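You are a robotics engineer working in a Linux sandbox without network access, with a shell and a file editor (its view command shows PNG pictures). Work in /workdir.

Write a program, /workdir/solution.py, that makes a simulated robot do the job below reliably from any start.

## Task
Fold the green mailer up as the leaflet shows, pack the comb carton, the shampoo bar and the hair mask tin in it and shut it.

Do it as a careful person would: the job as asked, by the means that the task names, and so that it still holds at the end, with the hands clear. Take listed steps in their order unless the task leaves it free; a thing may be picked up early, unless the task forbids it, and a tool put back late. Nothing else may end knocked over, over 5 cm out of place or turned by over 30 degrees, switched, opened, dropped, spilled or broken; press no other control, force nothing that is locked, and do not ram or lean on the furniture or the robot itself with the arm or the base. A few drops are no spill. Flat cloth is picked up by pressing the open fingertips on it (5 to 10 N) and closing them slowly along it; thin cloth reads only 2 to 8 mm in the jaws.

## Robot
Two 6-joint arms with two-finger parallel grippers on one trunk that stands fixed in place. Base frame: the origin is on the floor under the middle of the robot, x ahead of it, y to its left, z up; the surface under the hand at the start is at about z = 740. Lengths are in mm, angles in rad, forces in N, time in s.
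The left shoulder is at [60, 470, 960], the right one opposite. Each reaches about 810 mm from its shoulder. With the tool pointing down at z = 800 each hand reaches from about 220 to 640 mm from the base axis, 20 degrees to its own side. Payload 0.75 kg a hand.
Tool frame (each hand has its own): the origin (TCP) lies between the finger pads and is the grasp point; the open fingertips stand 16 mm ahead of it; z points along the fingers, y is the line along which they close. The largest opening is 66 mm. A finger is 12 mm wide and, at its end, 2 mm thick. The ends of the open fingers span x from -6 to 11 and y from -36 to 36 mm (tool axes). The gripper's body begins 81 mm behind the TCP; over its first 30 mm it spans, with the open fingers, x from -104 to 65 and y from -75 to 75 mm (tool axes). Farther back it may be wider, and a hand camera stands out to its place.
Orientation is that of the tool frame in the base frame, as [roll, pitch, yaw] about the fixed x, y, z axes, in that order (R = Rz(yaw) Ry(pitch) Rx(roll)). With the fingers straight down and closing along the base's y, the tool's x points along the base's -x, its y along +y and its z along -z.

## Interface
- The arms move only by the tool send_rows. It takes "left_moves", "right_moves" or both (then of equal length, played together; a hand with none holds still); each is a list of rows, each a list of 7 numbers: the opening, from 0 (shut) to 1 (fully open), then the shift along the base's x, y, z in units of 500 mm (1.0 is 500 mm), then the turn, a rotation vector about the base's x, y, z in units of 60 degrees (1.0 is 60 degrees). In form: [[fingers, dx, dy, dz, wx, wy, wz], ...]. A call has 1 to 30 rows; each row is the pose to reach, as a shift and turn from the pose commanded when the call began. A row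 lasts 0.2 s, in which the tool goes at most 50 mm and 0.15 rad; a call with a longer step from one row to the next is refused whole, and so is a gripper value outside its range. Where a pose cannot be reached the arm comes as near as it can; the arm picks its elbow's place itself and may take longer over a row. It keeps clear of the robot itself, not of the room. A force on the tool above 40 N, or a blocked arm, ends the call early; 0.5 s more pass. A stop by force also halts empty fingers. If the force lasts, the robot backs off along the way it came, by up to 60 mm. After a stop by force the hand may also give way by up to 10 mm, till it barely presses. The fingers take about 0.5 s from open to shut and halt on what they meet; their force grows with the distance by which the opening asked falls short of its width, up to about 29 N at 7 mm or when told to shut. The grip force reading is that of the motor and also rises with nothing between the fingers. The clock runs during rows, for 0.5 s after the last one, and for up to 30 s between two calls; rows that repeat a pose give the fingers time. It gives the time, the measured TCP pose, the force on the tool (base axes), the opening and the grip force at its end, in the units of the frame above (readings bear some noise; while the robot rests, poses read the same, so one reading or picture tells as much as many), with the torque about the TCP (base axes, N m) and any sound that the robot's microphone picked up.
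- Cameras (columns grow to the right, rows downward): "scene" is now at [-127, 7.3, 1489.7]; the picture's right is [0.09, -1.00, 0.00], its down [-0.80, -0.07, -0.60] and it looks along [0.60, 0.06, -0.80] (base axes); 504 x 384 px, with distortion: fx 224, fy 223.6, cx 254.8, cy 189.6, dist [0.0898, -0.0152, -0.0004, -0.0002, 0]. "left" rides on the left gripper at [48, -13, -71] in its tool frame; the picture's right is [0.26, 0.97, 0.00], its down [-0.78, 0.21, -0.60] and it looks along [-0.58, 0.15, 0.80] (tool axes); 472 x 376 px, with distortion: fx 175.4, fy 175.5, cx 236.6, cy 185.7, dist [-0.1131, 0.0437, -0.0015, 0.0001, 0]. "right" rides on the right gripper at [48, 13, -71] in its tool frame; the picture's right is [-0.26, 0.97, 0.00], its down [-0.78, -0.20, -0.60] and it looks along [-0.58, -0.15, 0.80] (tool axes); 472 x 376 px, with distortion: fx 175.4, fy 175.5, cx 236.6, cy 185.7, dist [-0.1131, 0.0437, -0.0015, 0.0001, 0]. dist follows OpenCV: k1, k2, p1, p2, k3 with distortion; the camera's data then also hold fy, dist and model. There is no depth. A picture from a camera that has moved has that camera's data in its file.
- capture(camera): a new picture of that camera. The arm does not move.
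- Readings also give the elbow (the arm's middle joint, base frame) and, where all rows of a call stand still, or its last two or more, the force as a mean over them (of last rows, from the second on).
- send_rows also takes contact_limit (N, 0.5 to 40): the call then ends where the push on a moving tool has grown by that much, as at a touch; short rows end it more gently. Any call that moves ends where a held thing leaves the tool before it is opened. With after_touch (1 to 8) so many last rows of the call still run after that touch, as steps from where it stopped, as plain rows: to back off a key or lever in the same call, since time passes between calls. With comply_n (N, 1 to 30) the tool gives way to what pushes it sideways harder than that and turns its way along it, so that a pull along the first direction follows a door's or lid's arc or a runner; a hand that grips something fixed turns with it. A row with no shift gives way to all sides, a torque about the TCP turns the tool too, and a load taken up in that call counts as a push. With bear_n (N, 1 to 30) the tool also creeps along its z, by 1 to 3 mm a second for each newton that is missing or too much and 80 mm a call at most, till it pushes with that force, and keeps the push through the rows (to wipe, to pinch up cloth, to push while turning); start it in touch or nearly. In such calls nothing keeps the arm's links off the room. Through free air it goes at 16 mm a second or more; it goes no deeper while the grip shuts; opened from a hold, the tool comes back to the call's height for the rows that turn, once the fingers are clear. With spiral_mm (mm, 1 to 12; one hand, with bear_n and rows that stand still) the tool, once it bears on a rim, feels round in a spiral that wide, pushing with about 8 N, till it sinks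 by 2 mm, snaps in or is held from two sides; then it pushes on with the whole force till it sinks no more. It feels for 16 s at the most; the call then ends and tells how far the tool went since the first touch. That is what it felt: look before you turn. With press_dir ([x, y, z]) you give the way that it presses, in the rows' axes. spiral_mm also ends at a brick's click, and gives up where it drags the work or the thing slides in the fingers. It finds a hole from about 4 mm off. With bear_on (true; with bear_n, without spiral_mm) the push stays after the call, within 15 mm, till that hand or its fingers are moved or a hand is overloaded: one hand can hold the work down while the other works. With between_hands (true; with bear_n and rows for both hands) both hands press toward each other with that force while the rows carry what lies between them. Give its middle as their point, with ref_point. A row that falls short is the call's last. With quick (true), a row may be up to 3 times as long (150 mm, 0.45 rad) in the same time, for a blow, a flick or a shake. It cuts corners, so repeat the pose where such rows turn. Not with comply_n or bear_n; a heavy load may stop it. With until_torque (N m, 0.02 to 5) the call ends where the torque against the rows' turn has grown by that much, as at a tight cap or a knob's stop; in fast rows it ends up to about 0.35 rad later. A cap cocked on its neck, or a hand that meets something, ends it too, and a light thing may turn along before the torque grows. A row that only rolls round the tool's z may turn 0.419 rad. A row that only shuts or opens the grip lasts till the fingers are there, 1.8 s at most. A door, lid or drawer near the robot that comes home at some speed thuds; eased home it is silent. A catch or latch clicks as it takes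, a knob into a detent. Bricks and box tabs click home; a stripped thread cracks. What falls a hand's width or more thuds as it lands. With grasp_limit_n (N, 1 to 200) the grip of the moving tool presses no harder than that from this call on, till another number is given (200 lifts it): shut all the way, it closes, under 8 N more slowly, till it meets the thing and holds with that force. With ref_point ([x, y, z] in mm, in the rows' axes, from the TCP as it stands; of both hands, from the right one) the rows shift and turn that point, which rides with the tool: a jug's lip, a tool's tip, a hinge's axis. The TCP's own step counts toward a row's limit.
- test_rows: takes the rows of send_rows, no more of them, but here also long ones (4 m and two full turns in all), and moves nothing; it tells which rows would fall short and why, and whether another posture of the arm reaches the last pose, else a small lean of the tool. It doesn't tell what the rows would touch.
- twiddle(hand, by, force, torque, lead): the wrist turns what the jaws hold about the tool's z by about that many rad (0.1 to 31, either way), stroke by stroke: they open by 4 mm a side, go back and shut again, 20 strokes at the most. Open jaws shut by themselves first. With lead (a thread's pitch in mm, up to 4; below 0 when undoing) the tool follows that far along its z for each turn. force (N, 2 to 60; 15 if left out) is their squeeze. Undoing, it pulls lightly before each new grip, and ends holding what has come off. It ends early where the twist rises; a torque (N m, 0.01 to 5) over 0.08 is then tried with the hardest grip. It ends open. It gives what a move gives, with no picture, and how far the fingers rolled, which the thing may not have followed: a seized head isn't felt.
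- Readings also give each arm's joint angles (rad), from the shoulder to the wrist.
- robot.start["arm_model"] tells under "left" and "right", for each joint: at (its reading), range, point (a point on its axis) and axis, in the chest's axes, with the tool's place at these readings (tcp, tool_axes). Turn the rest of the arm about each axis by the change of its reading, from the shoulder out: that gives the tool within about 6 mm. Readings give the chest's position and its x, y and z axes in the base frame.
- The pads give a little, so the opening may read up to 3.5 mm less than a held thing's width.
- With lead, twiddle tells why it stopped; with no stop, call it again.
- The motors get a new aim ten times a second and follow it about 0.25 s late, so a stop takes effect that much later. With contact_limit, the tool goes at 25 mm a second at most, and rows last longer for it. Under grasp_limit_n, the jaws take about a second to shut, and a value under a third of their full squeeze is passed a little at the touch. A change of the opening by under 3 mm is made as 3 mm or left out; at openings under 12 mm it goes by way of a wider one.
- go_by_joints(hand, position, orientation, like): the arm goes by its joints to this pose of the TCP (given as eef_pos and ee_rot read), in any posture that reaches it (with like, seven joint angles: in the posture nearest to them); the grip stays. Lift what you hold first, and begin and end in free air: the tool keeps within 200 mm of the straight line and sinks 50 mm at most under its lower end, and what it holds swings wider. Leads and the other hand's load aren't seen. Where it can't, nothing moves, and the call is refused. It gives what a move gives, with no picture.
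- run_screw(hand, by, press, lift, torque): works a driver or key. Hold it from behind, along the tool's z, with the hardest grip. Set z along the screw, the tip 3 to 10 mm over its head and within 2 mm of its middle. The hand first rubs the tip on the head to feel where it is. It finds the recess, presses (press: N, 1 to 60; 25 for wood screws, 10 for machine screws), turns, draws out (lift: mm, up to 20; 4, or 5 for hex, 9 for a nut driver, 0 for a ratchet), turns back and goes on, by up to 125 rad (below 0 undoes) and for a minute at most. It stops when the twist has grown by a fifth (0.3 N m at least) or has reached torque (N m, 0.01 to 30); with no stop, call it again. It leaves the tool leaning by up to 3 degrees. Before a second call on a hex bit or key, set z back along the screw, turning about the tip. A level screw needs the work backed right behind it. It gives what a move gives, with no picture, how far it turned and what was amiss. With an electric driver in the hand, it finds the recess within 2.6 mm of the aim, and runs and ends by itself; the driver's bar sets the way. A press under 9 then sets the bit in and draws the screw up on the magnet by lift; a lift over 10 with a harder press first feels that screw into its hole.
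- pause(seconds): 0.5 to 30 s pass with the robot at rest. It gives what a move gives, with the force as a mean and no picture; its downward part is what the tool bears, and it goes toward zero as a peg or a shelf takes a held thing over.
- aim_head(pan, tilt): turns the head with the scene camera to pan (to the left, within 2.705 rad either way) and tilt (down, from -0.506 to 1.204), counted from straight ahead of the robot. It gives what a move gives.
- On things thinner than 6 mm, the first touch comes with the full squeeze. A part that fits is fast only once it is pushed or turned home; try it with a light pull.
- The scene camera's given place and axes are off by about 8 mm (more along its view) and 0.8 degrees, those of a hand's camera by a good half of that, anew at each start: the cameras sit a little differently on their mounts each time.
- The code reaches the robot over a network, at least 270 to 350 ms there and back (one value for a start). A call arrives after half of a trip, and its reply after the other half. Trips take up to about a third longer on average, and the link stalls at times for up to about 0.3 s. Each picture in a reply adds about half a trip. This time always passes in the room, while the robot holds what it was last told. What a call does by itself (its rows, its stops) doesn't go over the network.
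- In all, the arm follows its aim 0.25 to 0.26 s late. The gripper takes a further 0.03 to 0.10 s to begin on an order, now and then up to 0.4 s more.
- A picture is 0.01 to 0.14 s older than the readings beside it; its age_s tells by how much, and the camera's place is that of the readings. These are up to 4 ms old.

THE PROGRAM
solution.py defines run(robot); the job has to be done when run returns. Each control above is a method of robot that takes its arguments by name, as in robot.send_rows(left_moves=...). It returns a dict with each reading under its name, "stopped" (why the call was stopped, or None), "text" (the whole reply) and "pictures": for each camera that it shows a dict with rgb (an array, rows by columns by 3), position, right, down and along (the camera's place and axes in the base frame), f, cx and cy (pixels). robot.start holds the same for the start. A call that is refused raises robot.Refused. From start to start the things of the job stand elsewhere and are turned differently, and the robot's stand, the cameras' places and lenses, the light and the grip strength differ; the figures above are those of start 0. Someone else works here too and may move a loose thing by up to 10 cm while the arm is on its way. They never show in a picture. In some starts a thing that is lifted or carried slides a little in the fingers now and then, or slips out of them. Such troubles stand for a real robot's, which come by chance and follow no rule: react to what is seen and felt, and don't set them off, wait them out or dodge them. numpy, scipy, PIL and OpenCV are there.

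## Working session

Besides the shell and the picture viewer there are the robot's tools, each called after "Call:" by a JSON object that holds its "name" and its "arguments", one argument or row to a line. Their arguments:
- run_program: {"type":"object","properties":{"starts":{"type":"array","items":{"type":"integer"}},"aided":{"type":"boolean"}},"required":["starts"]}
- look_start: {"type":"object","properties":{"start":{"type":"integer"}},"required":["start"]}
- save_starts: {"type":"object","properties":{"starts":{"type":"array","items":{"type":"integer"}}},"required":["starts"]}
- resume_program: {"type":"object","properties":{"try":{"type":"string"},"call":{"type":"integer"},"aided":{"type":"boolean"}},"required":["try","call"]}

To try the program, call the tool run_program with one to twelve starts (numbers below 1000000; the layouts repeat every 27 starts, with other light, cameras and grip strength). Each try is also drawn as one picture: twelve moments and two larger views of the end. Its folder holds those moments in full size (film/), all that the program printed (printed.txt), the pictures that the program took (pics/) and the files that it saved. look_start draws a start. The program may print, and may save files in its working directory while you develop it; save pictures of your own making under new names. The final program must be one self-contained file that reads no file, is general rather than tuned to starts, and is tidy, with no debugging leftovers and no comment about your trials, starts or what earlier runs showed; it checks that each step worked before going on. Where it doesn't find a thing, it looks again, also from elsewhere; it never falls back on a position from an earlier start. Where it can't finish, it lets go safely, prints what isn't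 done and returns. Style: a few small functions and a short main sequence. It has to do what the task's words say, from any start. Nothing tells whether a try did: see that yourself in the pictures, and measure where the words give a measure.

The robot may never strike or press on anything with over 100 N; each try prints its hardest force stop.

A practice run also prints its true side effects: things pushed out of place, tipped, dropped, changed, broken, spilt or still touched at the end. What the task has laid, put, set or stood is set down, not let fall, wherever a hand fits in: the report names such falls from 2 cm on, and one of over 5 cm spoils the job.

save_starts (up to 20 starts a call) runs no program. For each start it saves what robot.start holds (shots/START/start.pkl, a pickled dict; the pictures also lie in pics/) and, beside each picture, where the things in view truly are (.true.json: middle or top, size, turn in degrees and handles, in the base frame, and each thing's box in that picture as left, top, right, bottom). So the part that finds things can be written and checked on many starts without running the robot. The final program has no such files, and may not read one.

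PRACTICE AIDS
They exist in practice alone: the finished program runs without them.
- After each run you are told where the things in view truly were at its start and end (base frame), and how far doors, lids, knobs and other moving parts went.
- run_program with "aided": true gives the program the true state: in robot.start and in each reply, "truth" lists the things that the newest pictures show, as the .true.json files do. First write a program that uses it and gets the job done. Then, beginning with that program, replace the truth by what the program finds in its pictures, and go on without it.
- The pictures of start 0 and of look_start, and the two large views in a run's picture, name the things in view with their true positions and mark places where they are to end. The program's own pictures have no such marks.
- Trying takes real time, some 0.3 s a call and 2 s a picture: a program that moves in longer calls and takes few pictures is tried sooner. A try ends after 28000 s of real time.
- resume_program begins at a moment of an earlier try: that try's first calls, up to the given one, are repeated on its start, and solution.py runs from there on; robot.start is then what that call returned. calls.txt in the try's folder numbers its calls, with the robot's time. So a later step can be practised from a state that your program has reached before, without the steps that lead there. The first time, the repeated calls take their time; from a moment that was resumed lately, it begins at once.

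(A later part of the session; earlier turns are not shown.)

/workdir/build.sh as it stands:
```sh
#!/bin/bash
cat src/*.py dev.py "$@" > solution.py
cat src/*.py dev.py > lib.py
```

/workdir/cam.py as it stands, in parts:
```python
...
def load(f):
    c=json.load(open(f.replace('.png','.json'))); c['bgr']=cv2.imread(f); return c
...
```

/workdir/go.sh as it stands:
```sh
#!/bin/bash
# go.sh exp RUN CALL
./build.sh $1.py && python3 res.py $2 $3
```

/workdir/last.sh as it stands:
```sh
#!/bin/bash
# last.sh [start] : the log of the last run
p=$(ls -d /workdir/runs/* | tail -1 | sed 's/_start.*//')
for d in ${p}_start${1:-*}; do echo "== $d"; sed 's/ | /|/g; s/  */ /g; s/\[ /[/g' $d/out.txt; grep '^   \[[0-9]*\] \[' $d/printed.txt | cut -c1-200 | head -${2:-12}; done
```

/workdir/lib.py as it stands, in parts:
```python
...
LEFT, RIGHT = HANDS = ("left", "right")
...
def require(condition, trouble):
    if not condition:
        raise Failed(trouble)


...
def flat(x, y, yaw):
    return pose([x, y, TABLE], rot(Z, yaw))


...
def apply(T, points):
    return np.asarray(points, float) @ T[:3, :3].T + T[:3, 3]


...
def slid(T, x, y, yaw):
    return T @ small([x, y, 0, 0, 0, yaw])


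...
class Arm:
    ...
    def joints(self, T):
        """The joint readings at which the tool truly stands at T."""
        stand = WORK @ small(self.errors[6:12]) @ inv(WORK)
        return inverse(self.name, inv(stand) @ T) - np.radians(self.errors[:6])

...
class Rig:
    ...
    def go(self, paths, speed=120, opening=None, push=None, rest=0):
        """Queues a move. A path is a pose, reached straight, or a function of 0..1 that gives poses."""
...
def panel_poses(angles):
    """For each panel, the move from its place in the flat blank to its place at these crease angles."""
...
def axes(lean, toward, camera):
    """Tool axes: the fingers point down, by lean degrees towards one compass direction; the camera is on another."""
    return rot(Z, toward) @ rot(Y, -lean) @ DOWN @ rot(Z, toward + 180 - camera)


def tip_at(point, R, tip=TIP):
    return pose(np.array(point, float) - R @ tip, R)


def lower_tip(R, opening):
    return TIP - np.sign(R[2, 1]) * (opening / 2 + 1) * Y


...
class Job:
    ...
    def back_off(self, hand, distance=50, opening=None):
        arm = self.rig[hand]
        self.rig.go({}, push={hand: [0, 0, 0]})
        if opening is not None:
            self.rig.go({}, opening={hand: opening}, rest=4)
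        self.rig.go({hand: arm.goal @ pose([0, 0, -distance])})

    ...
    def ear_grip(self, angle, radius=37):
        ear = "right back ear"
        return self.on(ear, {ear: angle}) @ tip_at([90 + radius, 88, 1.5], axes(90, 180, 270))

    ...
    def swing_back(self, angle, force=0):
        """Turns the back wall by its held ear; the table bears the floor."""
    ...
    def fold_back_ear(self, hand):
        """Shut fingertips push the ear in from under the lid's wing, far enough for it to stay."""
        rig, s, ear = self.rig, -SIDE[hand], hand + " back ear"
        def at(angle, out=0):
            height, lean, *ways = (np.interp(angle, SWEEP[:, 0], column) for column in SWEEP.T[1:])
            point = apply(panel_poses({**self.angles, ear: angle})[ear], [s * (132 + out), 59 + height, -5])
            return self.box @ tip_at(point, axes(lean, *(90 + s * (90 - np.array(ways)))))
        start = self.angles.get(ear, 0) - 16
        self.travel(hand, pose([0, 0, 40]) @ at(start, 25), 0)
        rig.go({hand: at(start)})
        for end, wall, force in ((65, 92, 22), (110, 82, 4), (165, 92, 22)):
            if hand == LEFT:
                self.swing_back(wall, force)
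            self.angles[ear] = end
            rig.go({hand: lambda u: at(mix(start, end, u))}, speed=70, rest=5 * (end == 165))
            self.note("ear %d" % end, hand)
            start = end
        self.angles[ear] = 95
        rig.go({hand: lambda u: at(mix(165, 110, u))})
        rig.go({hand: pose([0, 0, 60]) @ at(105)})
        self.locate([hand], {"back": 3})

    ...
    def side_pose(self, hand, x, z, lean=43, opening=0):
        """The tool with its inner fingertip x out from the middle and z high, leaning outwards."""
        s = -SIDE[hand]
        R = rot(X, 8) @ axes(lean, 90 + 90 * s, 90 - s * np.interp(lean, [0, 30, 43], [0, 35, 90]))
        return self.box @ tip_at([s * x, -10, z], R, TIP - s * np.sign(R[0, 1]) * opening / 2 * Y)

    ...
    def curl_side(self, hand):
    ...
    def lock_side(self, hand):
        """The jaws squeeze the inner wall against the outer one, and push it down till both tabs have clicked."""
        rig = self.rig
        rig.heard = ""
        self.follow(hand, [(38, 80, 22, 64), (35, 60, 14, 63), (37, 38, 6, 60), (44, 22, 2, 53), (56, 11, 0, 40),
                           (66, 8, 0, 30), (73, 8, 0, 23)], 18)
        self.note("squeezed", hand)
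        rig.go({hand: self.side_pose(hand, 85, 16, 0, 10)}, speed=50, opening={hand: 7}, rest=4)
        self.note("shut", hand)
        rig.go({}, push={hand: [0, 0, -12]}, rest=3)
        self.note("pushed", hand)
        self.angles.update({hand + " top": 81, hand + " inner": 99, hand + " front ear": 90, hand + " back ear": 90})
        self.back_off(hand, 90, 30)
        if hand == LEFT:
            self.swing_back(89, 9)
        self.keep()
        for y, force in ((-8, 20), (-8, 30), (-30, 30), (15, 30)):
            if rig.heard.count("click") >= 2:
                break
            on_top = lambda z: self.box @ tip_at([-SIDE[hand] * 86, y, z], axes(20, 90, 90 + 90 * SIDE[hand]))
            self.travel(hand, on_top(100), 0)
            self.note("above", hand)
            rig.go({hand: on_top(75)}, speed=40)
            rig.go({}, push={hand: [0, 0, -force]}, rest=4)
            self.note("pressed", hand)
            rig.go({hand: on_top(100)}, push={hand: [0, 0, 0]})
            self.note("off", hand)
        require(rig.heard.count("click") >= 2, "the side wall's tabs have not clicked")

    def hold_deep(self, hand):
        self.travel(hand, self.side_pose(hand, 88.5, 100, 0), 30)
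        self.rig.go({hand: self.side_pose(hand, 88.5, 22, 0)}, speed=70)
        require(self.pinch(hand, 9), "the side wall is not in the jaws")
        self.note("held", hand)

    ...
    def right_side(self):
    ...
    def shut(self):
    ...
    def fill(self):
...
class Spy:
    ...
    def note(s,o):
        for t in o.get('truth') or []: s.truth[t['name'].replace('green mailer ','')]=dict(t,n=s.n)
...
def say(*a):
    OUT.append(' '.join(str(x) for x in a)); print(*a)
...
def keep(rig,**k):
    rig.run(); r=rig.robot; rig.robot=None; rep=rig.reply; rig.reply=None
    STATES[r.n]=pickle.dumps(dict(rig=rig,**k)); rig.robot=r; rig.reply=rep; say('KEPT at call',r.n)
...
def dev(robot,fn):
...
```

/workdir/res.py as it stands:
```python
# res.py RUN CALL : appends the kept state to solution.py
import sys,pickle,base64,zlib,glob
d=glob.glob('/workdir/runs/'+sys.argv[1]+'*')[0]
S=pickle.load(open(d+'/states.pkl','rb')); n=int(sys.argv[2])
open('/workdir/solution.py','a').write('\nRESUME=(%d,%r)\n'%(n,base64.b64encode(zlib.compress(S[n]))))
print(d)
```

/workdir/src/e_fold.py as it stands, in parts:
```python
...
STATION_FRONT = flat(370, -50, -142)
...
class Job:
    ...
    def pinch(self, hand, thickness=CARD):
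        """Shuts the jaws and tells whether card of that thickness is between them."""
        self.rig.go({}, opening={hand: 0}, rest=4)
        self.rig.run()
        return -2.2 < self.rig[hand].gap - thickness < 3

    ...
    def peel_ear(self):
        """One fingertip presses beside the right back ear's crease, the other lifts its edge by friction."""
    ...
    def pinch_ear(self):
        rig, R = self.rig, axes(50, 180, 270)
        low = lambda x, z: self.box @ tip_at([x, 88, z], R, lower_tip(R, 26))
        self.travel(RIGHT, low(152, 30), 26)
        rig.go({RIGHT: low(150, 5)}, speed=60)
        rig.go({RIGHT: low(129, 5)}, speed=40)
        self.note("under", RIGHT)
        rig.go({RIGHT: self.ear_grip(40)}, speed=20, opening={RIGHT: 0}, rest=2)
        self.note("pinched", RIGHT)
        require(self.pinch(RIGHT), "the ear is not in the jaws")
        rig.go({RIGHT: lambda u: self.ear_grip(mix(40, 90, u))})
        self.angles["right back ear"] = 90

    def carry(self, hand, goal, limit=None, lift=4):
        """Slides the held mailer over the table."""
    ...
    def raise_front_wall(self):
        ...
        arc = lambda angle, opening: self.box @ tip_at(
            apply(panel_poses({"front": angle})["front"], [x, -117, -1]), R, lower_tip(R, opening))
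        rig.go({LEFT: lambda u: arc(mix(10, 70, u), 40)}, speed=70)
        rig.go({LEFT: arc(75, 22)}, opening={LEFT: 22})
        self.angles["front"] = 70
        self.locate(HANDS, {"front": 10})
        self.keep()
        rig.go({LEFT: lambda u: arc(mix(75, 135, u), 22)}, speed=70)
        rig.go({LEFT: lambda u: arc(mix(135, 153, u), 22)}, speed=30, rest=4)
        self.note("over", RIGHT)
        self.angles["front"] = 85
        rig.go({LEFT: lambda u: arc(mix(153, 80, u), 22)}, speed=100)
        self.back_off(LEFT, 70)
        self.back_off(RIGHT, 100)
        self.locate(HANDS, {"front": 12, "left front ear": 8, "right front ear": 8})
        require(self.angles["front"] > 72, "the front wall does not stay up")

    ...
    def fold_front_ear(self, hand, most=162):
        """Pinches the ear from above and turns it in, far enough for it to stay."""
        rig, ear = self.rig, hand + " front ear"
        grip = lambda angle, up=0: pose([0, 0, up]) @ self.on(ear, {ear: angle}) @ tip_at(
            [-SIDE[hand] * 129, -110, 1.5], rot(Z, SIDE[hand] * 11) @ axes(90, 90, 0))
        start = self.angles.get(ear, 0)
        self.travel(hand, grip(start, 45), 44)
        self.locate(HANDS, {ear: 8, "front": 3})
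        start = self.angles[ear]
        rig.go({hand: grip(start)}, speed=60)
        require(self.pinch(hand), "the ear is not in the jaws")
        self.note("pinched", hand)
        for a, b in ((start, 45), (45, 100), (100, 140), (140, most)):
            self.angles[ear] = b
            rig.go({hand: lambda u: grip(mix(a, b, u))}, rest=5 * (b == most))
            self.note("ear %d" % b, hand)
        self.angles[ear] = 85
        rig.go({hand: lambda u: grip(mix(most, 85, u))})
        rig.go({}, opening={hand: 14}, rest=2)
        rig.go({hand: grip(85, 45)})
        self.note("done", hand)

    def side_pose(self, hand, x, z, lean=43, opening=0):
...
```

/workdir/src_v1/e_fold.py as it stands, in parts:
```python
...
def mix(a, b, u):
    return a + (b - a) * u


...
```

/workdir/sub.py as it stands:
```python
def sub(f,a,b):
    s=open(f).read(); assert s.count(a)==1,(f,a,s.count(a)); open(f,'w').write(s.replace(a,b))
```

Call:
{"name": "run_program", "arguments": {
  "starts": [101,104,105,106],
  "aided": true
}}

```text
start 101: the program ran to its end; ended at 451 s after 197 calls; force stops 1, the hardest at 40 N; side effects: order box right back ear is still touched; order box left inner is still touched; picture: runs/064_start101/film.png
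truly, at the start (base frame, mm): green mailer middle [360.0, -157.0, 741.0], turned -111.0 degrees; comb carton middle [654.0, 185.0, 748.0], turned 158.0 degrees; green mailer inside top [364.0, -159.0, 743.0], turned -111.0 degrees; shampoo bar middle [408.0, 214.0, 750.0], turned -66.0 degrees; hair mask tin middle [491.0, 164.0, 749.0], turned 5.0 degrees; green mailer back wall middle [448.0, -191.0, 741.0], turned to -0.0 degrees (shut 90.0, open 0.0); green mailer right outer wall middle [313.0, -278.0, 741.0], turned to -0.0 degrees (shut 90.0, open 0.0); green mailer front wall middle [272.0, -123.0, 741.0], turned to 0.0 degrees (shut 90.0, open 0.0); green mailer right back ear middle [405.0, -299.0, 741.0], turned to 0.0 degrees (shut 90.0, open 0.0); green mailer left outer wall middle [406.0, -37.0, 741.0], turned to -0.0 degrees (shut 90.0, open 0.0); green mailer left back ear middle [489.0, -82.0, 741.0], turned to 0.0 degrees (shut 90.0, open 0.0); green mailer right wall top middle [299.0, -314.0, 741.0], turned to 0.0 degrees (shut 90.0, open 0.0); green mailer right front ear middle [231.0, -232.0, 741.0], turned to -0.0 degrees (shut 90.0, open 0.0); green mailer left inner wall middle [434.0, 35.0, 741.0], turned to 0.0 degrees (shut 90.0, open 0.0); green mailer lid middle [535.0, -225.0, 741.0], turned to -0.0 degrees (shut 90.0, open 0.0); green mailer left front ear middle [315.0, -15.0, 741.0], turned to -0.0 degrees (shut 90.0, open 0.0)
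truly, at the end (base frame, mm): green mailer middle [378.0, -59.0, 742.0], turned -118.0 degrees; comb carton middle [348.0, -769.0, 748.0], turned 61.0 degrees; green mailer inside top [382.0, -61.0, 743.0], turned -118.0 degrees; hair mask tin middle [349.0, -639.0, 749.0], turned -56.0 degrees; green mailer right back ear middle [363.0, -153.0, 775.0], turned to 90.2 degrees (shut 90.0, open 0.0); green mailer left inner wall middle [430.0, 36.0, 810.0], turned to 84.7 degrees (shut 90.0, open 0.0); green mailer right outer wall middle [317.0, -172.0, 742.0], turned to 0.3 degrees (shut 90.0, open 0.0); green mailer left front ear middle [388.0, 40.0, 780.0], turned to 86.2 degrees (shut 90.0, open 0.0); green mailer left wall top middle [446.0, 66.0, 798.0], turned to 31.7 degrees (shut 90.0, open 0.0); green mailer left back ear middle [449.0, 5.0, 775.0], turned to 89.0 degrees (shut 90.0, open 0.0); green mailer left lid wing middle [480.0, 9.0, 870.0], turned to 1.2 degrees (shut 90.0, open 0.0); green mailer left outer wall middle [434.0, 44.0, 768.0], turned to 47.9 degrees (shut 90.0, open 0.0); green mailer right wall top middle [298.0, -206.0, 742.0], turned to 0.0 degrees (shut 90.0, open 0.0); green mailer right front ear middle [261.0, -127.0, 774.0], turned to -11.0 degrees (shut 90.0, open 0.0); green mailer back wall middle [429.0, -87.0, 777.0], turned to 90.9 degrees (shut 90.0, open 0.0); green mailer lid middle [428.0, -86.0, 870.0], turned to -0.2 degrees (shut 90.0, open 0.0)
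truly, parts that move: green mailer back wall turns from 90 (shut) to 0 (open) degrees: -0 at the start, -0.5 to 92.4 on the way, 90.9 at the end; green mailer right outer wall turns from 90 (shut) to 0 (open) degrees: -0 at the start, -0.2 to 0.9 on the way, 0.3 at the end; green mailer front wall turns from 90 (shut) to 0 (open) degrees: 0 at the start, -0.1 to 147.8 on the way, 80.3 at the end; green mailer right back ear turns from 90 (shut) to 0 (open) degrees: 0 at the start, 0 to 96.7 on the way, 90.2 at the end; green mailer left outer wall turns from 90 (shut) to 0 (open) degrees: -0 at the start, -0 to 92.5 on the way, 47.9 at the end; green mailer left back ear turns from 90 (shut) to 0 (open) degrees: 0 at the start, 0 to 167.6 on the way, 89 at the end; green mailer right wall top turns from 90 (shut) to 0 (open) degrees: 0 at the start, 0 to 0 on the way, 0 at the end; green mailer right front ear turns from 90 (shut) to 0 (open) degrees: -0 at the start, -29.4 to -0 on the way, -11 at the end

start 104: the program ran to its end; ended at 297 s after 109 calls; force stops 0; side effects: order box right back ear is still touched; picture: runs/064_start104/film.png
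truly, at the start (base frame, mm): green mailer middle [327.0, -110.0, 741.0], turned -129.0 degrees; comb carton middle [572.0, 154.0, 748.0], turned -85.0 degrees; green mailer inside top [330.0, -113.0, 743.0], turned -129.0 degrees; shampoo bar middle [420.0, 163.0, 750.0], turned 152.0 degrees; hair mask tin middle [317.0, 179.0, 749.0], turned -165.0 degrees; green mailer back wall middle [400.0, -170.0, 741.0], turned to -0.0 degrees (shut 90.0, open 0.0); green mailer right back ear middle [325.0, -259.0, 741.0], turned to 0.0 degrees (shut 90.0, open 0.0); green mailer lid middle [472.0, -229.0, 741.0], turned to -0.0 degrees (shut 90.0, open 0.0); green mailer left back ear middle [472.0, -79.0, 741.0], turned to 0.0 degrees (shut 90.0, open 0.0); green mailer right outer wall middle [245.0, -210.0, 741.0], turned to -0.0 degrees (shut 90.0, open 0.0); green mailer right lid wing middle [403.0, -313.0, 741.0], turned to 0.0 degrees (shut 90.0, open 0.0); green mailer left outer wall middle [408.0, -10.0, 741.0], turned to -0.0 degrees (shut 90.0, open 0.0); green mailer left lid wing middle [541.0, -145.0, 741.0], turned to 0.0 degrees (shut 90.0, open 0.0); green mailer front wall middle [254.0, -51.0, 741.0], turned to 0.0 degrees (shut 90.0, open 0.0); green mailer right wall top middle [220.0, -240.0, 741.0], turned to 0.0 degrees (shut 90.0, open 0.0); green mailer left wall top middle [433.0, 20.0, 741.0], turned to 0.0 degrees (shut 90.0, open 0.0)
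truly, at the end (base frame, mm): green mailer middle [325.0, -111.0, 742.0], turned -128.0 degrees; comb carton middle [346.0, -771.0, 748.0], turned -160.0 degrees; green mailer inside top [328.0, -113.0, 743.0], turned -128.0 degrees; shampoo bar middle [476.0, -641.0, 750.0], turned 60.0 degrees; hair mask tin middle [347.0, -644.0, 749.0], turned 122.0 degrees; green mailer right back ear middle [329.0, -255.0, 759.0], turned to 40.1 degrees (shut 90.0, open 0.0); green mailer right outer wall middle [244.0, -212.0, 742.0], turned to 0.0 degrees (shut 90.0, open 0.0); green mailer right lid wing middle [404.0, -312.0, 742.0], turned to 0.1 degrees (shut 90.0, open 0.0); green mailer right wall top middle [220.0, -242.0, 742.0], turned to -0.0 degrees (shut 90.0, open 0.0); green mailer right inner wall middle [196.0, -272.0, 742.0], turned to -0.0 degrees (shut 90.0, open 0.0); green mailer back wall middle [399.0, -170.0, 742.0], turned to -0.1 degrees (shut 90.0, open 0.0); green mailer lid middle [471.0, -227.0, 742.0], turned to 0.1 degrees (shut 90.0, open 0.0); green mailer tuck flap middle [541.0, -283.0, 742.0], turned to -0.0 degrees (shut 90.0, open 0.0); green mailer front wall middle [251.0, -52.0, 742.0], turned to -0.0 degrees (shut 90.0, open 0.0); green mailer left back ear middle [470.0, -78.0, 742.0], turned to 0.2 degrees (shut 90.0, open 0.0); green mailer left lid wing middle [539.0, -142.0, 742.0], turned to 0.1 degrees (shut 90.0, open 0.0)
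truly, parts that move: green mailer back wall turns from 90 (shut) to 0 (open) degrees: -0 at the start, -0.1 to -0 on the way, -0.1 at the end; green mailer right back ear turns from 90 (shut) to 0 (open) degrees: 0 at the start, 0 to 49.7 on the way, 40.1 at the end; green mailer lid turns from 90 (shut) to 0 (open) degrees: -0 at the start, -0 to 0.1 on the way, 0.1 at the end; green mailer left back ear turns from 90 (shut) to 0 (open) degrees: 0 at the start, 0 to 0.2 on the way, 0.2 at the end; green mailer right outer wall turns from 90 (shut) to 0 (open) degrees: -0 at the start, -0 to -0 on the way, 0 at the end; green mailer right lid wing turns from 90 (shut) to 0 (open) degrees: 0 at the start, 0 to 0.1 on the way, 0.1 at the end; green mailer left outer wall turns from 90 (shut) to 0 (open) degrees: -0 at the start, -0 to -0 on the way, 0 at the end; green mailer left lid wing turns from 90 (shut) to 0 (open) degrees: 0 at the start, 0 to 0.1 on the way, 0.1 at the end

start 105: the program ran to its end; ended at 466 s after 196 calls; force stops 1, the hardest at 40 N; side effects: order box right back ear is still touched; order box left inner is still touched; picture: runs/064_start105/film.png
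truly, at the start (base frame, mm): green mailer middle [289.0, -205.0, 741.0], turned -113.0 degrees; comb carton middle [524.0, -18.0, 748.0], turned -133.0 degrees; green mailer inside top [292.0, -206.0, 743.0], turned -113.0 degrees; shampoo bar middle [303.0, 149.0, 750.0], turned -119.0 degrees; hair mask tin middle [417.0, 211.0, 749.0], turned 123.0 degrees; green mailer left inner wall middle [368.0, -14.0, 741.0], turned to 0.0 degrees (shut 90.0, open 0.0); green mailer lid middle [462.0, -277.0, 741.0], turned to -0.0 degrees (shut 90.0, open 0.0); green mailer back wall middle [376.0, -241.0, 741.0], turned to -0.0 degrees (shut 90.0, open 0.0); green mailer right lid wing middle [420.0, -377.0, 741.0], turned to 0.0 degrees (shut 90.0, open 0.0); green mailer left wall top middle [353.0, -50.0, 741.0], turned to 0.0 degrees (shut 90.0, open 0.0); green mailer right back ear middle [330.0, -348.0, 741.0], turned to 0.0 degrees (shut 90.0, open 0.0); green mailer tuck flap middle [544.0, -311.0, 741.0], turned to -0.0 degrees (shut 90.0, open 0.0); green mailer left lid wing middle [503.0, -176.0, 741.0], turned to 0.0 degrees (shut 90.0, open 0.0); green mailer left outer wall middle [338.0, -86.0, 741.0], turned to -0.0 degrees (shut 90.0, open 0.0); green mailer left back ear middle [419.0, -133.0, 741.0], turned to 0.0 degrees (shut 90.0, open 0.0); green mailer left front ear middle [247.0, -62.0, 741.0], turned to -0.0 degrees (shut 90.0, open 0.0)
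truly, at the end (base frame, mm): green mailer middle [383.0, -63.0, 742.0], turned -120.0 degrees; green mailer inside top [386.0, -65.0, 743.0], turned -120.0 degrees; shampoo bar middle [346.0, -640.0, 750.0], turned 60.0 degrees; hair mask tin middle [346.0, -772.0, 749.0], turned -37.0 degrees; green mailer right back ear middle [365.0, -157.0, 776.0], turned to 88.8 degrees (shut 90.0, open 0.0); green mailer left inner wall middle [436.0, 29.0, 811.0], turned to 83.0 degrees (shut 90.0, open 0.0); green mailer right outer wall middle [318.0, -174.0, 742.0], turned to 0.2 degrees (shut 90.0, open 0.0); green mailer left front ear middle [395.0, 36.0, 780.0], turned to 87.3 degrees (shut 90.0, open 0.0); green mailer left wall top middle [453.0, 58.0, 800.0], turned to 32.5 degrees (shut 90.0, open 0.0); green mailer left back ear middle [457.0, -1.0, 776.0], turned to 88.2 degrees (shut 90.0, open 0.0); green mailer left outer wall middle [442.0, 38.0, 769.0], turned to 50.1 degrees (shut 90.0, open 0.0); green mailer left lid wing middle [489.0, 1.0, 870.0], turned to 1.1 degrees (shut 90.0, open 0.0); green mailer right wall top middle [298.0, -207.0, 742.0], turned to 0.0 degrees (shut 90.0, open 0.0); green mailer right front ear middle [264.0, -128.0, 774.0], turned to -9.1 degrees (shut 90.0, open 0.0); green mailer back wall middle [434.0, -92.0, 777.0], turned to 90.0 degrees (shut 90.0, open 0.0); green mailer lid middle [434.0, -93.0, 870.0], turned to -0.2 degrees (shut 90.0, open 0.0)
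truly, parts that move: green mailer left inner wall turns from 90 (shut) to 0 (open) degrees: 0 at the start, 0 to 123.2 on the way, 83 at the end; green mailer lid turns from 90 (shut) to 0 (open) degrees: -0 at the start, -0.2 to 1.7 on the way, -0.2 at the end; green mailer back wall turns from 90 (shut) to 0 (open) degrees: -0 at the start, -0.5 to 92.4 on the way, 90 at the end; green mailer right lid wing turns from 90 (shut) to 0 (open) degrees: 0 at the start, 0 to 0.4 on the way, 0.4 at the end; green mailer left wall top turns from 90 (shut) to 0 (open) degrees: 0 at the start, 0 to 61.7 on the way, 32.5 at the end; green mailer right back ear turns from 90 (shut) to 0 (open) degrees: 0 at the start, 0 to 96.1 on the way, 88.8 at the end; green mailer tuck flap turns from 90 (shut) to 0 (open) degrees: -0 at the start, -0 to -0 on the way, 0 at the end; green mailer left lid wing turns from 90 (shut) to 0 (open) degrees: 0 at the start, 0 to 1.3 on the way, 1.1 at the end

start 106: the program ran to its end; ended at 505 s after 207 calls; force stops 1, the hardest at 40 N; side effects: order box right back ear is still touched; order box left inner is still touched; picture: runs/064_start106/film.png
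truly, at the start (base frame, mm): green mailer middle [377.0, -151.0, 741.0], turned -114.0 degrees; comb carton middle [520.0, 200.0, 748.0], turned 15.0 degrees; green mailer inside top [381.0, -152.0, 743.0], turned -114.0 degrees; shampoo bar middle [487.0, 109.0, 750.0], turned 158.0 degrees; hair mask tin middle [364.0, 149.0, 749.0], turned 63.0 degrees; green mailer front wall middle [291.0, -113.0, 741.0], turned to 0.0 degrees (shut 90.0, open 0.0); green mailer left inner wall middle [460.0, 38.0, 741.0], turned to 0.0 degrees (shut 90.0, open 0.0); green mailer left front ear middle [339.0, -7.0, 741.0], turned to -0.0 degrees (shut 90.0, open 0.0); green mailer left outer wall middle [429.0, -32.0, 741.0], turned to -0.0 degrees (shut 90.0, open 0.0); green mailer left wall top middle [445.0, 3.0, 741.0], turned to 0.0 degrees (shut 90.0, open 0.0); green mailer right front ear middle [245.0, -220.0, 741.0], turned to -0.0 degrees (shut 90.0, open 0.0); green mailer back wall middle [464.0, -189.0, 741.0], turned to -0.0 degrees (shut 90.0, open 0.0); green mailer right outer wall middle [325.0, -269.0, 741.0], turned to -0.0 degrees (shut 90.0, open 0.0); green mailer left back ear middle [509.0, -81.0, 741.0], turned to 0.0 degrees (shut 90.0, open 0.0); green mailer right wall top middle [310.0, -304.0, 741.0], turned to 0.0 degrees (shut 90.0, open 0.0); green mailer right back ear middle [416.0, -295.0, 741.0], turned to 0.0 degrees (shut 90.0, open 0.0)
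truly, at the end (base frame, mm): green mailer middle [389.0, -57.0, 742.0], turned -119.0 degrees; comb carton middle [355.0, -766.0, 748.0], turned -120.0 degrees; green mailer inside top [393.0, -59.0, 743.0], turned -119.0 degrees; hair mask tin middle [356.0, -640.0, 749.0], turned 23.0 degrees; green mailer right back ear middle [373.0, -151.0, 775.0], turned to 89.6 degrees (shut 90.0, open 0.0); green mailer left inner wall middle [440.0, 35.0, 812.0], turned to 82.0 degrees (shut 90.0, open 0.0); green mailer right outer wall middle [327.0, -170.0, 742.0], turned to 0.4 degrees (shut 90.0, open 0.0); green mailer left front ear middle [399.0, 42.0, 780.0], turned to 87.1 degrees (shut 90.0, open 0.0); green mailer left wall top middle [457.0, 64.0, 800.0], turned to 33.2 degrees (shut 90.0, open 0.0); green mailer left back ear middle [460.0, 6.0, 775.0], turned to 89.7 degrees (shut 90.0, open 0.0); green mailer left outer wall middle [445.0, 44.0, 769.0], turned to 50.2 degrees (shut 90.0, open 0.0); green mailer left lid wing middle [490.0, 11.0, 870.0], turned to 1.4 degrees (shut 90.0, open 0.0); green mailer right wall top middle [308.0, -204.0, 742.0], turned to 0.0 degrees (shut 90.0, open 0.0); green mailer right front ear middle [272.0, -125.0, 774.0], turned to -8.6 degrees (shut 90.0, open 0.0); green mailer back wall middle [440.0, -85.0, 777.0], turned to 91.5 degrees (shut 90.0, open 0.0); green mailer lid middle [438.0, -84.0, 870.0], turned to -0.1 degrees (shut 90.0, open 0.0)
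truly, parts that move: green mailer front wall turns from 90 (shut) to 0 (open) degrees: 0 at the start, 0 to 146.2 on the way, 77.3 at the end; green mailer left inner wall turns from 90 (shut) to 0 (open) degrees: 0 at the start, 0 to 123.3 on the way, 82 at the end; green mailer left front ear turns from 90 (shut) to 0 (open) degrees: -0 at the start, -26 to 155.2 on the way, 87.1 at the end; green mailer left outer wall turns from 90 (shut) to 0 (open) degrees: -0 at the start, -0 to 92.1 on the way, 50.2 at the end; green mailer left wall top turns from 90 (shut) to 0 (open) degrees: 0 at the start, 0 to 61.5 on the way, 33.2 at the end; green mailer right front ear turns from 90 (shut) to 0 (open) degrees: -0 at the start, -26 to -0 on the way, -8.6 at the end; green mailer back wall turns from 90 (shut) to 0 (open) degrees: -0 at the start, -0.5 to 92.3 on the way, 91.5 at the end; green mailer right outer wall turns from 90 (shut) to 0 (open) degrees: -0 at the start, -0.2 to 0.8 on the way, 0.4 at the end
```

```bash
cd /workdir; python3 an.py
```

```text
064_start101 peeled50:50 {114 mv1 fit0.76 err7} over:147 back92:92/79 ear110:106/90 ear165:167/90 done:86/-11 outer:82/_/82 pushed:58/121/_/_ off:32/_ 
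  EXC stopped in row 9 (left hand): the force on the tool passed its limit at 40 N (the readings [('left_side', 1238), ('lock_side', 1107), ('_note', 1577), ('tell', 1541), ('run', 303), ('send', 335), ('require', 23)] kept ['122', '138', '172', '187'] [196] ['stops so far: 1, the hardest at 40 N', 'stopped in row 9 (left hand): the force on the tool passed its limit at 40 N (the readings are from af
064_start104 
  [76] comb carton NOT SEEN peeled50:49 
  EXC the right hand cannot reach [ 344. -237.  794.] [('raise_walls', 1216), ('pinch_ear', 925), ('go', 278)] kept ['93']
064_start105 peeled50:50 over:147 back92:91/78 ear110:106/90 ear165:165/89 done:87/-10 outer:83/_/81 pushed:57/121/_/_ off:32/_ 
  EXC stopped in row 8 (left hand): the force on the tool passed its limit at 40 N (the readings [('left_side', 1238), ('lock_side', 1107), ('_note', 1577), ('tell', 1541), ('run', 303), ('send', 335), ('require', 23)] kept ['121', '137', '171', '186'] [195] ['stops so far: 1, the hardest at 40 N', 'stopped in row 8 (left hand): the force on the tool passed its limit at 40 N (the readings are from af
064_start106 
  [49] hair mask tin NOT SEEN peeled50:50 over:146 back92:92/78 ear110:104/90 ear165:164/89 done:87/-9 outer:79/_/82 pushed:57/121/_/_ off:32/_ 
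  EXC stopped in row 8 (left hand): the force on the tool passed its limit at 40 N (the readings [('left_side', 1238), ('lock_side', 1107), ('_note', 1577), ('tell', 1541), ('run', 303), ('send', 335), ('require', 23)] kept ['132', '148', '182', '197'] [206] ['stops so far: 1, the hardest at 40 N', 'stopped in row 8 (left hand): the force on the tool passed its limit at 40 N (the readings are from af
```

```bash
cd /workdir; cat > /tmp/p5.py <<'EOF'
from sub import sub
F='src/e_fold.py'
sub(F,'''        if hand == LEFT:
            self.swing_back(89, 9)
''','')
sub(F,'''        rig.heard = ""
''','''        rig.heard = ""
        if hand == LEFT:
            self.swing_back(90, 12)
''')
sub(F,'rig.go({}, push={hand: [0, 0, -12]}, rest=3)','rig.go({}, push={hand: [0, 0, -20]}, rest=5)')
sub(F,'self.side_pose(hand, 85, 16, 0, 10)','self.side_pose(hand, 85, 20, 0, 10)')
EOF
python3 /tmp/p5.py; cat > e46.py <<'EOF'
def main(rig,j):
    j.curl_side(LEFT); j.lock_side(LEFT); j.hold_deep(LEFT); j.keep()
    j.right_side(); j.fill(); j.shut()
def run(robot): dev(robot,main)
EOF
./go.sh e46 064_start106 182; cat > t.py <<'EOF'
from lib import *
import json,glob
class A(Arm):
    def __init__(s,n): s.name=n; s.errors=np.zeros(18)
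a=A(RIGHT); ear='right back ear'
for n in range(27):
    t=json.load(open(glob.glob(f'shots/{n}/pics/*scene.true.json')[0])); t={x['name']:x for x in (t if isinstance(t,list) else t['things'])}['green mailer']
    j=Job.__new__(Job); j.box=flat(*t['centre'][:2],t['yaw']); j.angles={}
    qs=[a.joints(j.ear_grip(x)) for x in range(40,91,5)]; m=min(map(margin,qs)); k=int(np.argmin(list(map(margin,qs))))
    if m<0.2: print(n,t['centre'][:2],t['yaw'],round(m,2),40+5*k,np.degrees(qs[k]).astype(int))
EOF
python3 t.py
```

```text
/workdir/runs/064_start106
0 [324.0, -136.0] -124.0 0.11 65 [ 27  12 140  70  12  -6]
5 [307.0, -153.0] -118.0 0.19 65 [ 23  12 141  68  16 -13]
10 [327.0, -95.0] -52.0 0.15 40 [ 22  61  58  47  82 -32]
23 [327.0, -110.0] -129.0 0.02 65 [ 35  13 140  69   7   6]
```

Call:
{"name": "resume_program", "arguments": {
  "try": "runs/064_start106",
  "call": 182,
  "aided": true
}}

```text
start 106: the program ran to its end; ended at 513 s after 31 calls; force stops 1, the hardest at 40 N; side effects: order box right back ear is still touched; order box left inner is still touched; picture: runs/065_start106/film.png
truly, at the start (base frame, mm): green mailer middle [377.0, -151.0, 741.0], turned -114.0 degrees; comb carton middle [520.0, 200.0, 748.0], turned 15.0 degrees; green mailer inside top [381.0, -152.0, 743.0], turned -114.0 degrees; shampoo bar middle [487.0, 109.0, 750.0], turned 158.0 degrees; hair mask tin middle [364.0, 149.0, 749.0], turned 63.0 degrees; green mailer front wall middle [291.0, -113.0, 741.0], turned to 0.0 degrees (shut 90.0, open 0.0); green mailer left inner wall middle [460.0, 38.0, 741.0], turned to 0.0 degrees (shut 90.0, open 0.0); green mailer left front ear middle [339.0, -7.0, 741.0], turned to -0.0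 degrees (shut 90.0, open 0.0); green mailer left outer wall middle [429.0, -32.0, 741.0], turned to -0.0 degrees (shut 90.0, open 0.0); green mailer left wall top middle [445.0, 3.0, 741.0], turned to 0.0 degrees (shut 90.0, open 0.0); green mailer right front ear middle [245.0, -220.0, 741.0], turned to -0.0 degrees (shut 90.0, open 0.0); green mailer back wall middle [464.0, -189.0, 741.0], turned to -0.0 degrees (shut 90.0, open 0.0); green mailer right outer wall middle [325.0, -269.0, 741.0], turned to -0.0 degrees (shut 90.0, open 0.0); green mailer left back ear middle [509.0, -81.0, 741.0], turned to 0.0 degrees (shut 90.0, open 0.0); green mailer right wall top middle [310.0, -304.0, 741.0], turned to 0.0 degrees (shut 90.0, open 0.0); green mailer right back ear middle [416.0, -295.0, 741.0], turned to 0.0 degrees (shut 90.0, open 0.0)
truly, at the end (base frame, mm): green mailer middle [382.0, -55.0, 742.0], turned -116.0 degrees; comb carton middle [355.0, -766.0, 748.0], turned -120.0 degrees; green mailer inside top [385.0, -57.0, 743.0], turned -116.0 degrees; hair mask tin middle [356.0, -640.0, 749.0], turned 23.0 degrees; green mailer right back ear middle [371.0, -149.0, 775.0], turned to 91.9 degrees (shut 90.0, open 0.0); green mailer left inner wall middle [430.0, 43.0, 811.0], turned to 81.1 degrees (shut 90.0, open 0.0); green mailer right outer wall middle [325.0, -171.0, 742.0], turned to 0.2 degrees (shut 90.0, open 0.0); green mailer left front ear middle [387.0, 45.0, 780.0], turned to 85.9 degrees (shut 90.0, open 0.0); green mailer left wall top middle [444.0, 72.0, 797.0], turned to 34.7 degrees (shut 90.0, open 0.0); green mailer left outer wall middle [433.0, 50.0, 768.0], turned to 47.3 degrees (shut 90.0, open 0.0); green mailer left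 back ear middle [450.0, 12.0, 775.0], turned to 89.8 degrees (shut 90.0, open 0.0); green mailer right wall top middle [308.0, -206.0, 742.0], turned to -0.0 degrees (shut 90.0, open 0.0); green mailer left lid wing middle [481.0, 17.0, 870.0], turned to -1.5 degrees (shut 90.0, open 0.0); green mailer right front ear middle [269.0, -129.0, 774.0], turned to -8.4 degrees (shut 90.0, open 0.0); green mailer back wall middle [434.0, -81.0, 777.0], turned to 91.7 degrees (shut 90.0, open 0.0); green mailer front wall middle [323.0, -26.0, 776.0], turned to 79.2 degrees (shut 90.0, open 0.0)
truly, parts that move: green mailer front wall turns from 90 (shut) to 0 (open) degrees: 0 at the start, 0 to 146.2 on the way, 79.2 at the end; green mailer left inner wall turns from 90 (shut) to 0 (open) degrees: 0 at the start, 0 to 123.4 on the way, 81.1 at the end; green mailer left front ear turns from 90 (shut) to 0 (open) degrees: -0 at the start, -26 to 155.2 on the way, 85.9 at the end; green mailer left outer wall turns from 90 (shut) to 0 (open) degrees: -0 at the start, -0 to 92.1 on the way, 47.3 at the end; green mailer left wall top turns from 90 (shut) to 0 (open) degrees: 0 at the start, 0 to 61.6 on the way, 34.7 at the end; green mailer right front ear turns from 90 (shut) to 0 (open) degrees: -0 at the start, -26 to -0 on the way, -8.4 at the end; green mailer back wall turns from 90 (shut) to 0 (open) degrees: -0 at the start, -0.5 to 92.3 on the way, 91.7 at the end; green mailer right outer wall turns from 90 (shut) to 0 (open) degrees: -0 at the start, -0.2 to 0.7 on the way, 0.2 at the end
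```

```bash
cd /workdir; python3 an.py; ./last.sh | sed -n 2,9p | cut -c1-170
```

```text
065_start106 outer:81/_/82 pushed:58/121/_/_ off:33/_ off:33/_ 
  EXC stopped in row 8 (left hand): the force on the tool passed its limit at 40 N (the readings [('lock_side', 1107), ('_note', 1577), ('tell', 1541), ('run', 303), ('send', 335), ('require', 23)] kept ['197'] [212] ['stops so far: 1, the hardest at 40 N', 'stopped in row 8 (left hand): the force on the tool passed its limit at 40 N (the readings are from af
[185 461s] under box[392, -60, 742] -121 t0|F76 B82 rfe-8 rbe89 LO11 LT6 LI6|l [-229 -10 28] e[-3 -1 0] F[19 -7 -9] g0|r [94 22 14] e[2 0 1] F[-8 -15 10] g2
[187 466s] outer box[381, -62, 743] -115 t1|B82 lfe87 rfe-8 lbe89 rbe95 LO81 LT9 LI3 lw1|l [-98 -8 56] e[-4 2 1] F[-6 7 4] g0|r [95 22 14] e[3 1 1] F[-2 -5 2] g2
[190 472s] over box[379, -61, 741] -114 t0|B82 lfe101 rfe-8 lbe106 rbe95 LO92 LT61 LI15 lw1|l [-69 -20 70] e[-4 2 2] F[-6 12 4] g64|r [94 22 14] e[2 0 1] F[-1 -3 4] g2
[192 479s] squeezed box[380, -61, 741] -114 t0|B91 lfe89 rfe-8 lbe89 rbe94 LO89 LT48 LI114 lw-1|l [-75 -8 23] e[10 2 15] F[11 -21 0] g26|r [94 21 8] e[2 1 1] F[2 -1 19] g
[194 482s] shut box[379, -57, 742] -114 t0|B91 lfe90 rfe-8 lbe90 rbe92 LO90 LT54 LI123 lw-1|l [-84 -11 22] e[6 -2 2] F[12 -21 -8] g11|r [93 18 9] e[1 -2 1] F[-3 -2 7] g2
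[196 485s] pushed box[378, -56, 741] -114 t0|B91 lfe90 rfe-8 lbe89 rbe92 LO90 LT58 LI121 lw-2|l [-85 -14 19] e[5 -4 -1] F[9 -16 18] g9|r [92 17 8] e[0 -4 1] F[-2 -2 7] g2
KEPT at call 197
[199 494s] above box[383, -55, 741] -117 t0|B91 lfe87 rfe-8 lbe89 rbe91 LO50 LT33 LI71 lw-1|l [-86 -9 100] e[0 0 0] F[13 -18 -3] g0|r [92 17 8] e[0 -3 1] F[-2 -1 8] g2
```

```bash
cd /workdir; grep -h "over 1" runs/059_start12/out.txt | sed 's/ | /|/g; s/  */ /g; s/\[ /[/g' | cut -c1-170; grep -h "over box.*F1" runs/058_start12/out.txt runs/06[34]*/out.txt | sed 's/ | /|/g; s/  */ /g; s/\[ /[/g' | cut -c1-170 | head -5; grep -ho "F1[4-9][0-9] [^|]*" runs/0[0-5]*/out.txt | sort | uniq -c | sort -k2 | tail -8
```

```text
[118 322s] over 100 box[367, -53, 741] -143 t0|F98 lbe1 rbe59 lw1|l [-18 -48 66] e[2 -3 -2] F[-10 13 5] g22|r [-9 43 2] e[2 2 0] F[-3 -6 15] g0
[120 324s] over 120 box[367, -53, 741] -143 t0|F119 lbe1 rbe59 lw1|l [-18 -28 60] e[1 -3 -2] F[-10 13 7] g22|r [-9 43 2] e[2 2 0] F[-3 -5 15] g0
[122 327s] over 135 box[367, -53, 741] -143 t0|F134 lbe1 rbe59 lw1|l [-18 -16 52] e[1 -3 -2] F[-10 14 8] g22|r [-9 43 2] e[1 2 0] F[-2 -5 15] g0
[124 329s] over 145 box[368, -54, 741] -143 t0|F142 lfe-14 rfe-14 lbe1 rbe59 lw1|l [-18 -9 46] e[1 -3 0] F[-13 18 10] g22|r [-9 43 2] e[1 3 0] F[-1 -4 15] g0
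[126 331s] over 150 box[369, -54, 741] -143 t0|F146 lfe-27 rfe-27 lbe1 rbe59 lw1|l [-19 -6 42] e[1 -2 1] F[-15 20 12] g22|r [-9 44 2] e[1 3 0] F[-2 -5 17] g0
[128 333s] over 155 box[370, -56, 741] -143 t0|F150 lfe-42 rfe-42 lbe1 rbe59 lw1|l [-19 -2 39] e[1 -1 2] F[-14 19 13] g22|r [-9 44 2] e[1 4 0] F[-2 -4 16] g0
[126 303s] over box[370, -62, 741] -144 t0|F147 lfe-29 rfe-29 lbe1 rbe59 lw1|l [-19 -4 42] e[1 -1 2] F[-15 21 14] g22|r [-11 44 2] e[2 6 0] F[2 -4 14] g0
[145 337s] over box[366, -55, 741] -143 t0|F146 lfe-26 rfe-26 lbe1 rbe59 lw1|l [-19 -2 41] e[1 0 2] F[-13 19 13] g22|r [-10 47 3] e[2 4 1] F[1 -3 15] g0
[121 320s] over box[364, -57, 741] -145 t0|F148 lfe-31 rfe-31 lbe1 rbe59|l [-20 -3 42] e[0 -1 3] F[-15 19 13] g22|r [-10 45 5] e[2 5 3] F[5 -2 16] g0
[122 318s] over box[377, -54, 741] -144 t0|F147 lfe-27 rfe-27 lbe1 rbe59 lw1|l [-19 -3 42] e[1 -1 2] F[-13 18 14] g22|r [-10 46 3] e[1 5 1] F[5 0 14] g0
[119 292s] over box[378, -59, 741] -144 t0|F147 lfe-29 rfe-29 lbe1 rbe59 lw1|l [-19 -4 42] e[1 -2 3] F[-16 21 13] g22|r [-12 46 2] e[0 6 0] F[4 -2 15] g0
      1 F142 lfe-14 rfe-14 lbe1 rbe59 lw1 
      1 F144 lfe-22 rfe-22 lbe1 rbe59 
      1 F146 lfe-27 rfe-27 lbe1 rbe59 lw1 
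      1 F150 lfe-40 rfe-40 lbe1 rbe59 
      1 F150 lfe-42 rfe-42 lbe1 rbe59 lw1 
```

```bash
cd /workdir; cat > /tmp/p6.py <<'EOF'
from sub import sub
F='src/e_fold.py'
sub(F,'''        rig.go({LEFT: lambda u: arc(mix(135, 153, u), 22)}, speed=30, rest=4)
''','''        rig.go({LEFT: lambda u: arc(mix(135, 159, u), 22)}, speed=20, rest=5)
''')
sub(F,'arc(mix(153, 80, u), 22)','arc(mix(159, 80, u), 22)')
sub(F,'''        rig.go({hand: lambda u: grip(mix(most, 85, u))})
''','''        rig.go({hand: lambda u: grip(mix(most, 85, u))})
        self.angles["front"], front = 92, self.angles["front"]
        rig.go({hand: grip(85)}, speed=40, rest=1)
''')
sub(F,'''        rig.go({hand: grip(85, 45)})
''','''        rig.go({hand: grip(85, 45)})
        self.angles["front"] = front
''')
sub(F,'''        require(self.pinch(RIGHT), "the ear is not in the jaws")
        rig.go({RIGHT: lambda u: self.ear_grip(mix(40, 90, u))})''','''        require(self.pinch(RIGHT), "the ear is not in the jaws")
        if min(rig[RIGHT].joints(self.ear_grip(angle))[4] for angle in range(40, 91, 5)) < 0.3:
            self.carry(RIGHT, slid(self.box, 0, 0, 16), 645)
        rig.go({RIGHT: lambda u: self.ear_grip(mix(40, 90, u))})''')
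EOF
python3 /tmp/p6.py; cat > e45.py <<'EOF'
NOHIT=1
def main(rig,j=None):
    j.peel_ear(); j.pinch_ear(); j.carry(RIGHT,STATION_FRONT,645)
EOF
python3 dry.py e45.py L | grep -v "rows time" | cut -c1-150; ./go.sh e41 064_start104 93
```

```text
    8s peeled 50 {'r.margin': 4} r[ 48  67  45 -25 107  57]
   18s under {'r.plat': 178} 
/workdir/runs/064_start104
```

Call:
{"name": "resume_program", "arguments": {
  "try": "runs/064_start104",
  "call": 93,
  "aided": true
}}

```text
start 104: the program ran to its end; ended at 494 s after 111 calls; force stops 1, the hardest at 40 N; side effects: order box right back ear is still touched; order box left inner is still touched; picture: runs/066_start104/film.png
truly, at the start (base frame, mm): green mailer middle [327.0, -110.0, 741.0], turned -129.0 degrees; comb carton middle [572.0, 154.0, 748.0], turned -85.0 degrees; green mailer inside top [330.0, -113.0, 743.0], turned -129.0 degrees; shampoo bar middle [420.0, 163.0, 750.0], turned 152.0 degrees; hair mask tin middle [317.0, 179.0, 749.0], turned -165.0 degrees; green mailer back wall middle [400.0, -170.0, 741.0], turned to -0.0 degrees (shut 90.0, open 0.0); green mailer right back ear middle [325.0, -259.0, 741.0], turned to 0.0 degrees (shut 90.0, open 0.0); green mailer lid middle [472.0, -229.0, 741.0], turned to -0.0 degrees (shut 90.0, open 0.0); green mailer left back ear middle [472.0, -79.0, 741.0], turned to 0.0 degrees (shut 90.0, open 0.0); green mailer right outer wall middle [245.0, -210.0, 741.0], turned to -0.0 degrees (shut 90.0, open 0.0); green mailer right lid wing middle [403.0, -313.0, 741.0], turned to 0.0 degrees (shut 90.0, open 0.0); green mailer left outer wall middle [408.0, -10.0, 741.0], turned to -0.0 degrees (shut 90.0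, open 0.0); green mailer left lid wing middle [541.0, -145.0, 741.0], turned to 0.0 degrees (shut 90.0, open 0.0); green mailer front wall middle [254.0, -51.0, 741.0], turned to 0.0 degrees (shut 90.0, open 0.0); green mailer right wall top middle [220.0, -240.0, 741.0], turned to 0.0 degrees (shut 90.0, open 0.0); green mailer left wall top middle [433.0, 20.0, 741.0], turned to 0.0 degrees (shut 90.0, open 0.0)
truly, at the end (base frame, mm): green mailer middle [377.0, -60.0, 742.0], turned -117.0 degrees; comb carton middle [346.0, -771.0, 748.0], turned -160.0 degrees; hair mask tin middle [347.0, -644.0, 749.0], turned 122.0 degrees; green mailer right back ear middle [365.0, -154.0, 775.0], turned to 91.8 degrees (shut 90.0, open 0.0); green mailer left inner wall middle [425.0, 35.0, 810.0], turned to 74.7 degrees (shut 90.0, open 0.0); green mailer right outer wall middle [319.0, -175.0, 742.0], turned to 0.4 degrees (shut 90.0, open 0.0); green mailer left wall top middle [440.0, 66.0, 798.0], turned to 42.7 degrees (shut 90.0, open 0.0); green mailer left back ear middle [445.0, 7.0, 775.0], turned to 89.5 degrees (shut 90.0, open 0.0); green mailer left front ear middle [385.0, 38.0, 778.0], turned to 87.1 degrees (shut 90.0, open 0.0); green mailer left lid wing middle [477.0, 11.0, 870.0], turned to -1.4 degrees (shut 90.0, open 0.0); green mailer left outer wall middle [429.0, 45.0, 768.0], turned to 48.2 degrees (shut 90.0, open 0.0); green mailer right wall top middle [301.0, -210.0, 742.0], turned to 0.1 degrees (shut 90.0, open 0.0); green mailer right front ear middle [261.0, -130.0, 774.0], turned to -21.5 degrees (shut 90.0, open 0.0); green mailer back wall middle [429.0, -86.0, 777.0], turned to 91.5 degrees (shut 90.0, open 0.0); green mailer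 lid middle [428.0, -85.0, 870.0], turned to -1.3 degrees (shut 90.0, open 0.0); green mailer front wall middle [320.0, -32.0, 776.0], turned to 83.5 degrees (shut 90.0, open 0.0)
truly, parts that move: green mailer back wall turns from 90 (shut) to 0 (open) degrees: -0 at the start, -0.5 to 92.4 on the way, 91.5 at the end; green mailer right back ear turns from 90 (shut) to 0 (open) degrees: 0 at the start, 0 to 96.2 on the way, 91.8 at the end; green mailer lid turns from 90 (shut) to 0 (open) degrees: -0 at the start, -1.3 to 2.2 on the way, -1.3 at the end; green mailer left back ear turns from 90 (shut) to 0 (open) degrees: 0 at the start, 0 to 168.5 on the way, 89.5 at the end; green mailer right outer wall turns from 90 (shut) to 0 (open) degrees: -0 at the start, -0.1 to 1.6 on the way, 0.4 at the end; green mailer right lid wing turns from 90 (shut) to 0 (open) degrees: 0 at the start, 0 to 0.3 on the way, 0.3 at the end; green mailer left outer wall turns from 90 (shut) to 0 (open) degrees: -0 at the start, -0 to 91.7 on the way, 48.2 at the end; green mailer left lid wing turns from 90 (shut) to 0 (open) degrees: 0 at the start, -1.5 to 1.3 on the way, -1.4 at the end
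```

```bash
cd /workdir; python3 an.py; ./last.sh | grep -E "over box.*F1[45]|squeezed|pushed|done" | cut -c1-170
```

```text
066_start104 peeled50:49 {124 mv4 fit0.73 err5} over:152 back92:92/82 ear110:106/90 ear165:168/90 done:84/-21 outer:80/_/83 pushed:69/111/_/_ off:42/_ 
  EXC stopped in row 8 (left hand): the force on the tool passed its limit at 40 N (the readings [('left_side', 1243), ('lock_side', 1112), ('_note', 1582), ('tell', 1546), ('run', 303), ('send', 335), ('require', 23)] kept ['129', '145', '179', '194'] [203] ['stops so far: 1, the hardest at 40 N', 'stopped in row 8 (left hand): the force on the tool passed its limit at 40 N (the readings are from af
[126 333s] over box[387, -61, 741] -147 t0|F152 lfe-48 rfe-48 rbe59 lw1|l [-22 2 40] e[-2 1 6] F[-12 17 13] g21|r [-5 44 2] e[1 8 0] F[4 -5 16] g0
[176 439s] done box[386, -62, 741] -121 t0|F83 B53 lfe84 rfe-21 lbe91 rbe88|l [-93 -18 96] e[0 1 0] F[1 -1 -7] g14|r [92 34 32] e[0 1 1] F[2 0 1] g2
[189 469s] squeezed box[373, -65, 741] -114 t0|F82 B91 lfe90 rfe-21 lbe91 rbe95 LO89 LT75 LI95|l [-76 -10 11] e[8 0 3] F[13 -24 -6] g23|r [93 21 9] e[2 2 1] F[-1 -6 19] g
[193 474s] pushed box[370, -60, 741] -113 t0|F82 B91 lfe89 rfe-21 lbe89 rbe94 LO90 LT69 LI111|l [-84 -17 11] e[6 -7 -9] F[2 -9 18] g10|r [90 17 9] e[-1 -2 1] F[0 3 7] g2
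```

```bash
cd /workdir; grep KEPT runs/066*/out.txt | head -2; cat > e47.py <<'EOF'
def main(rig,j):
    R,x=axes(50,55,-35),-24
    arc=lambda angle,opening,r=-117:j.box@tip_at(apply(panel_poses({"front":angle})["front"],[x,r,-1]),R,lower_tip(R,opening))
    rig.go({LEFT:lambda u:arc(mix(75,135,u),22)},speed=70)
    rig.go({LEFT:lambda u:arc(mix(135,150,u),22)},speed=30,rest=2); j.note('150',RIGHT)
    try:
      for f in (5,10,14,18,22):
        rig.go({},push={LEFT:[0,0,-f]},rest=4); j.note('push %d'%f,RIGHT)
    except Failed as e: say(e)
    rig.go({LEFT:lambda u:arc(mix(145,80,u),22)},speed=100,push={LEFT:[0,0,0]}); j.back_off(LEFT,70); j.note('free',RIGHT,LEFT)
def run(robot): dev(robot,main)
EOF
./go.sh e47 066 124
```

```text
KEPT at call 124
KEPT at call 129
/workdir/runs/066_start104
```

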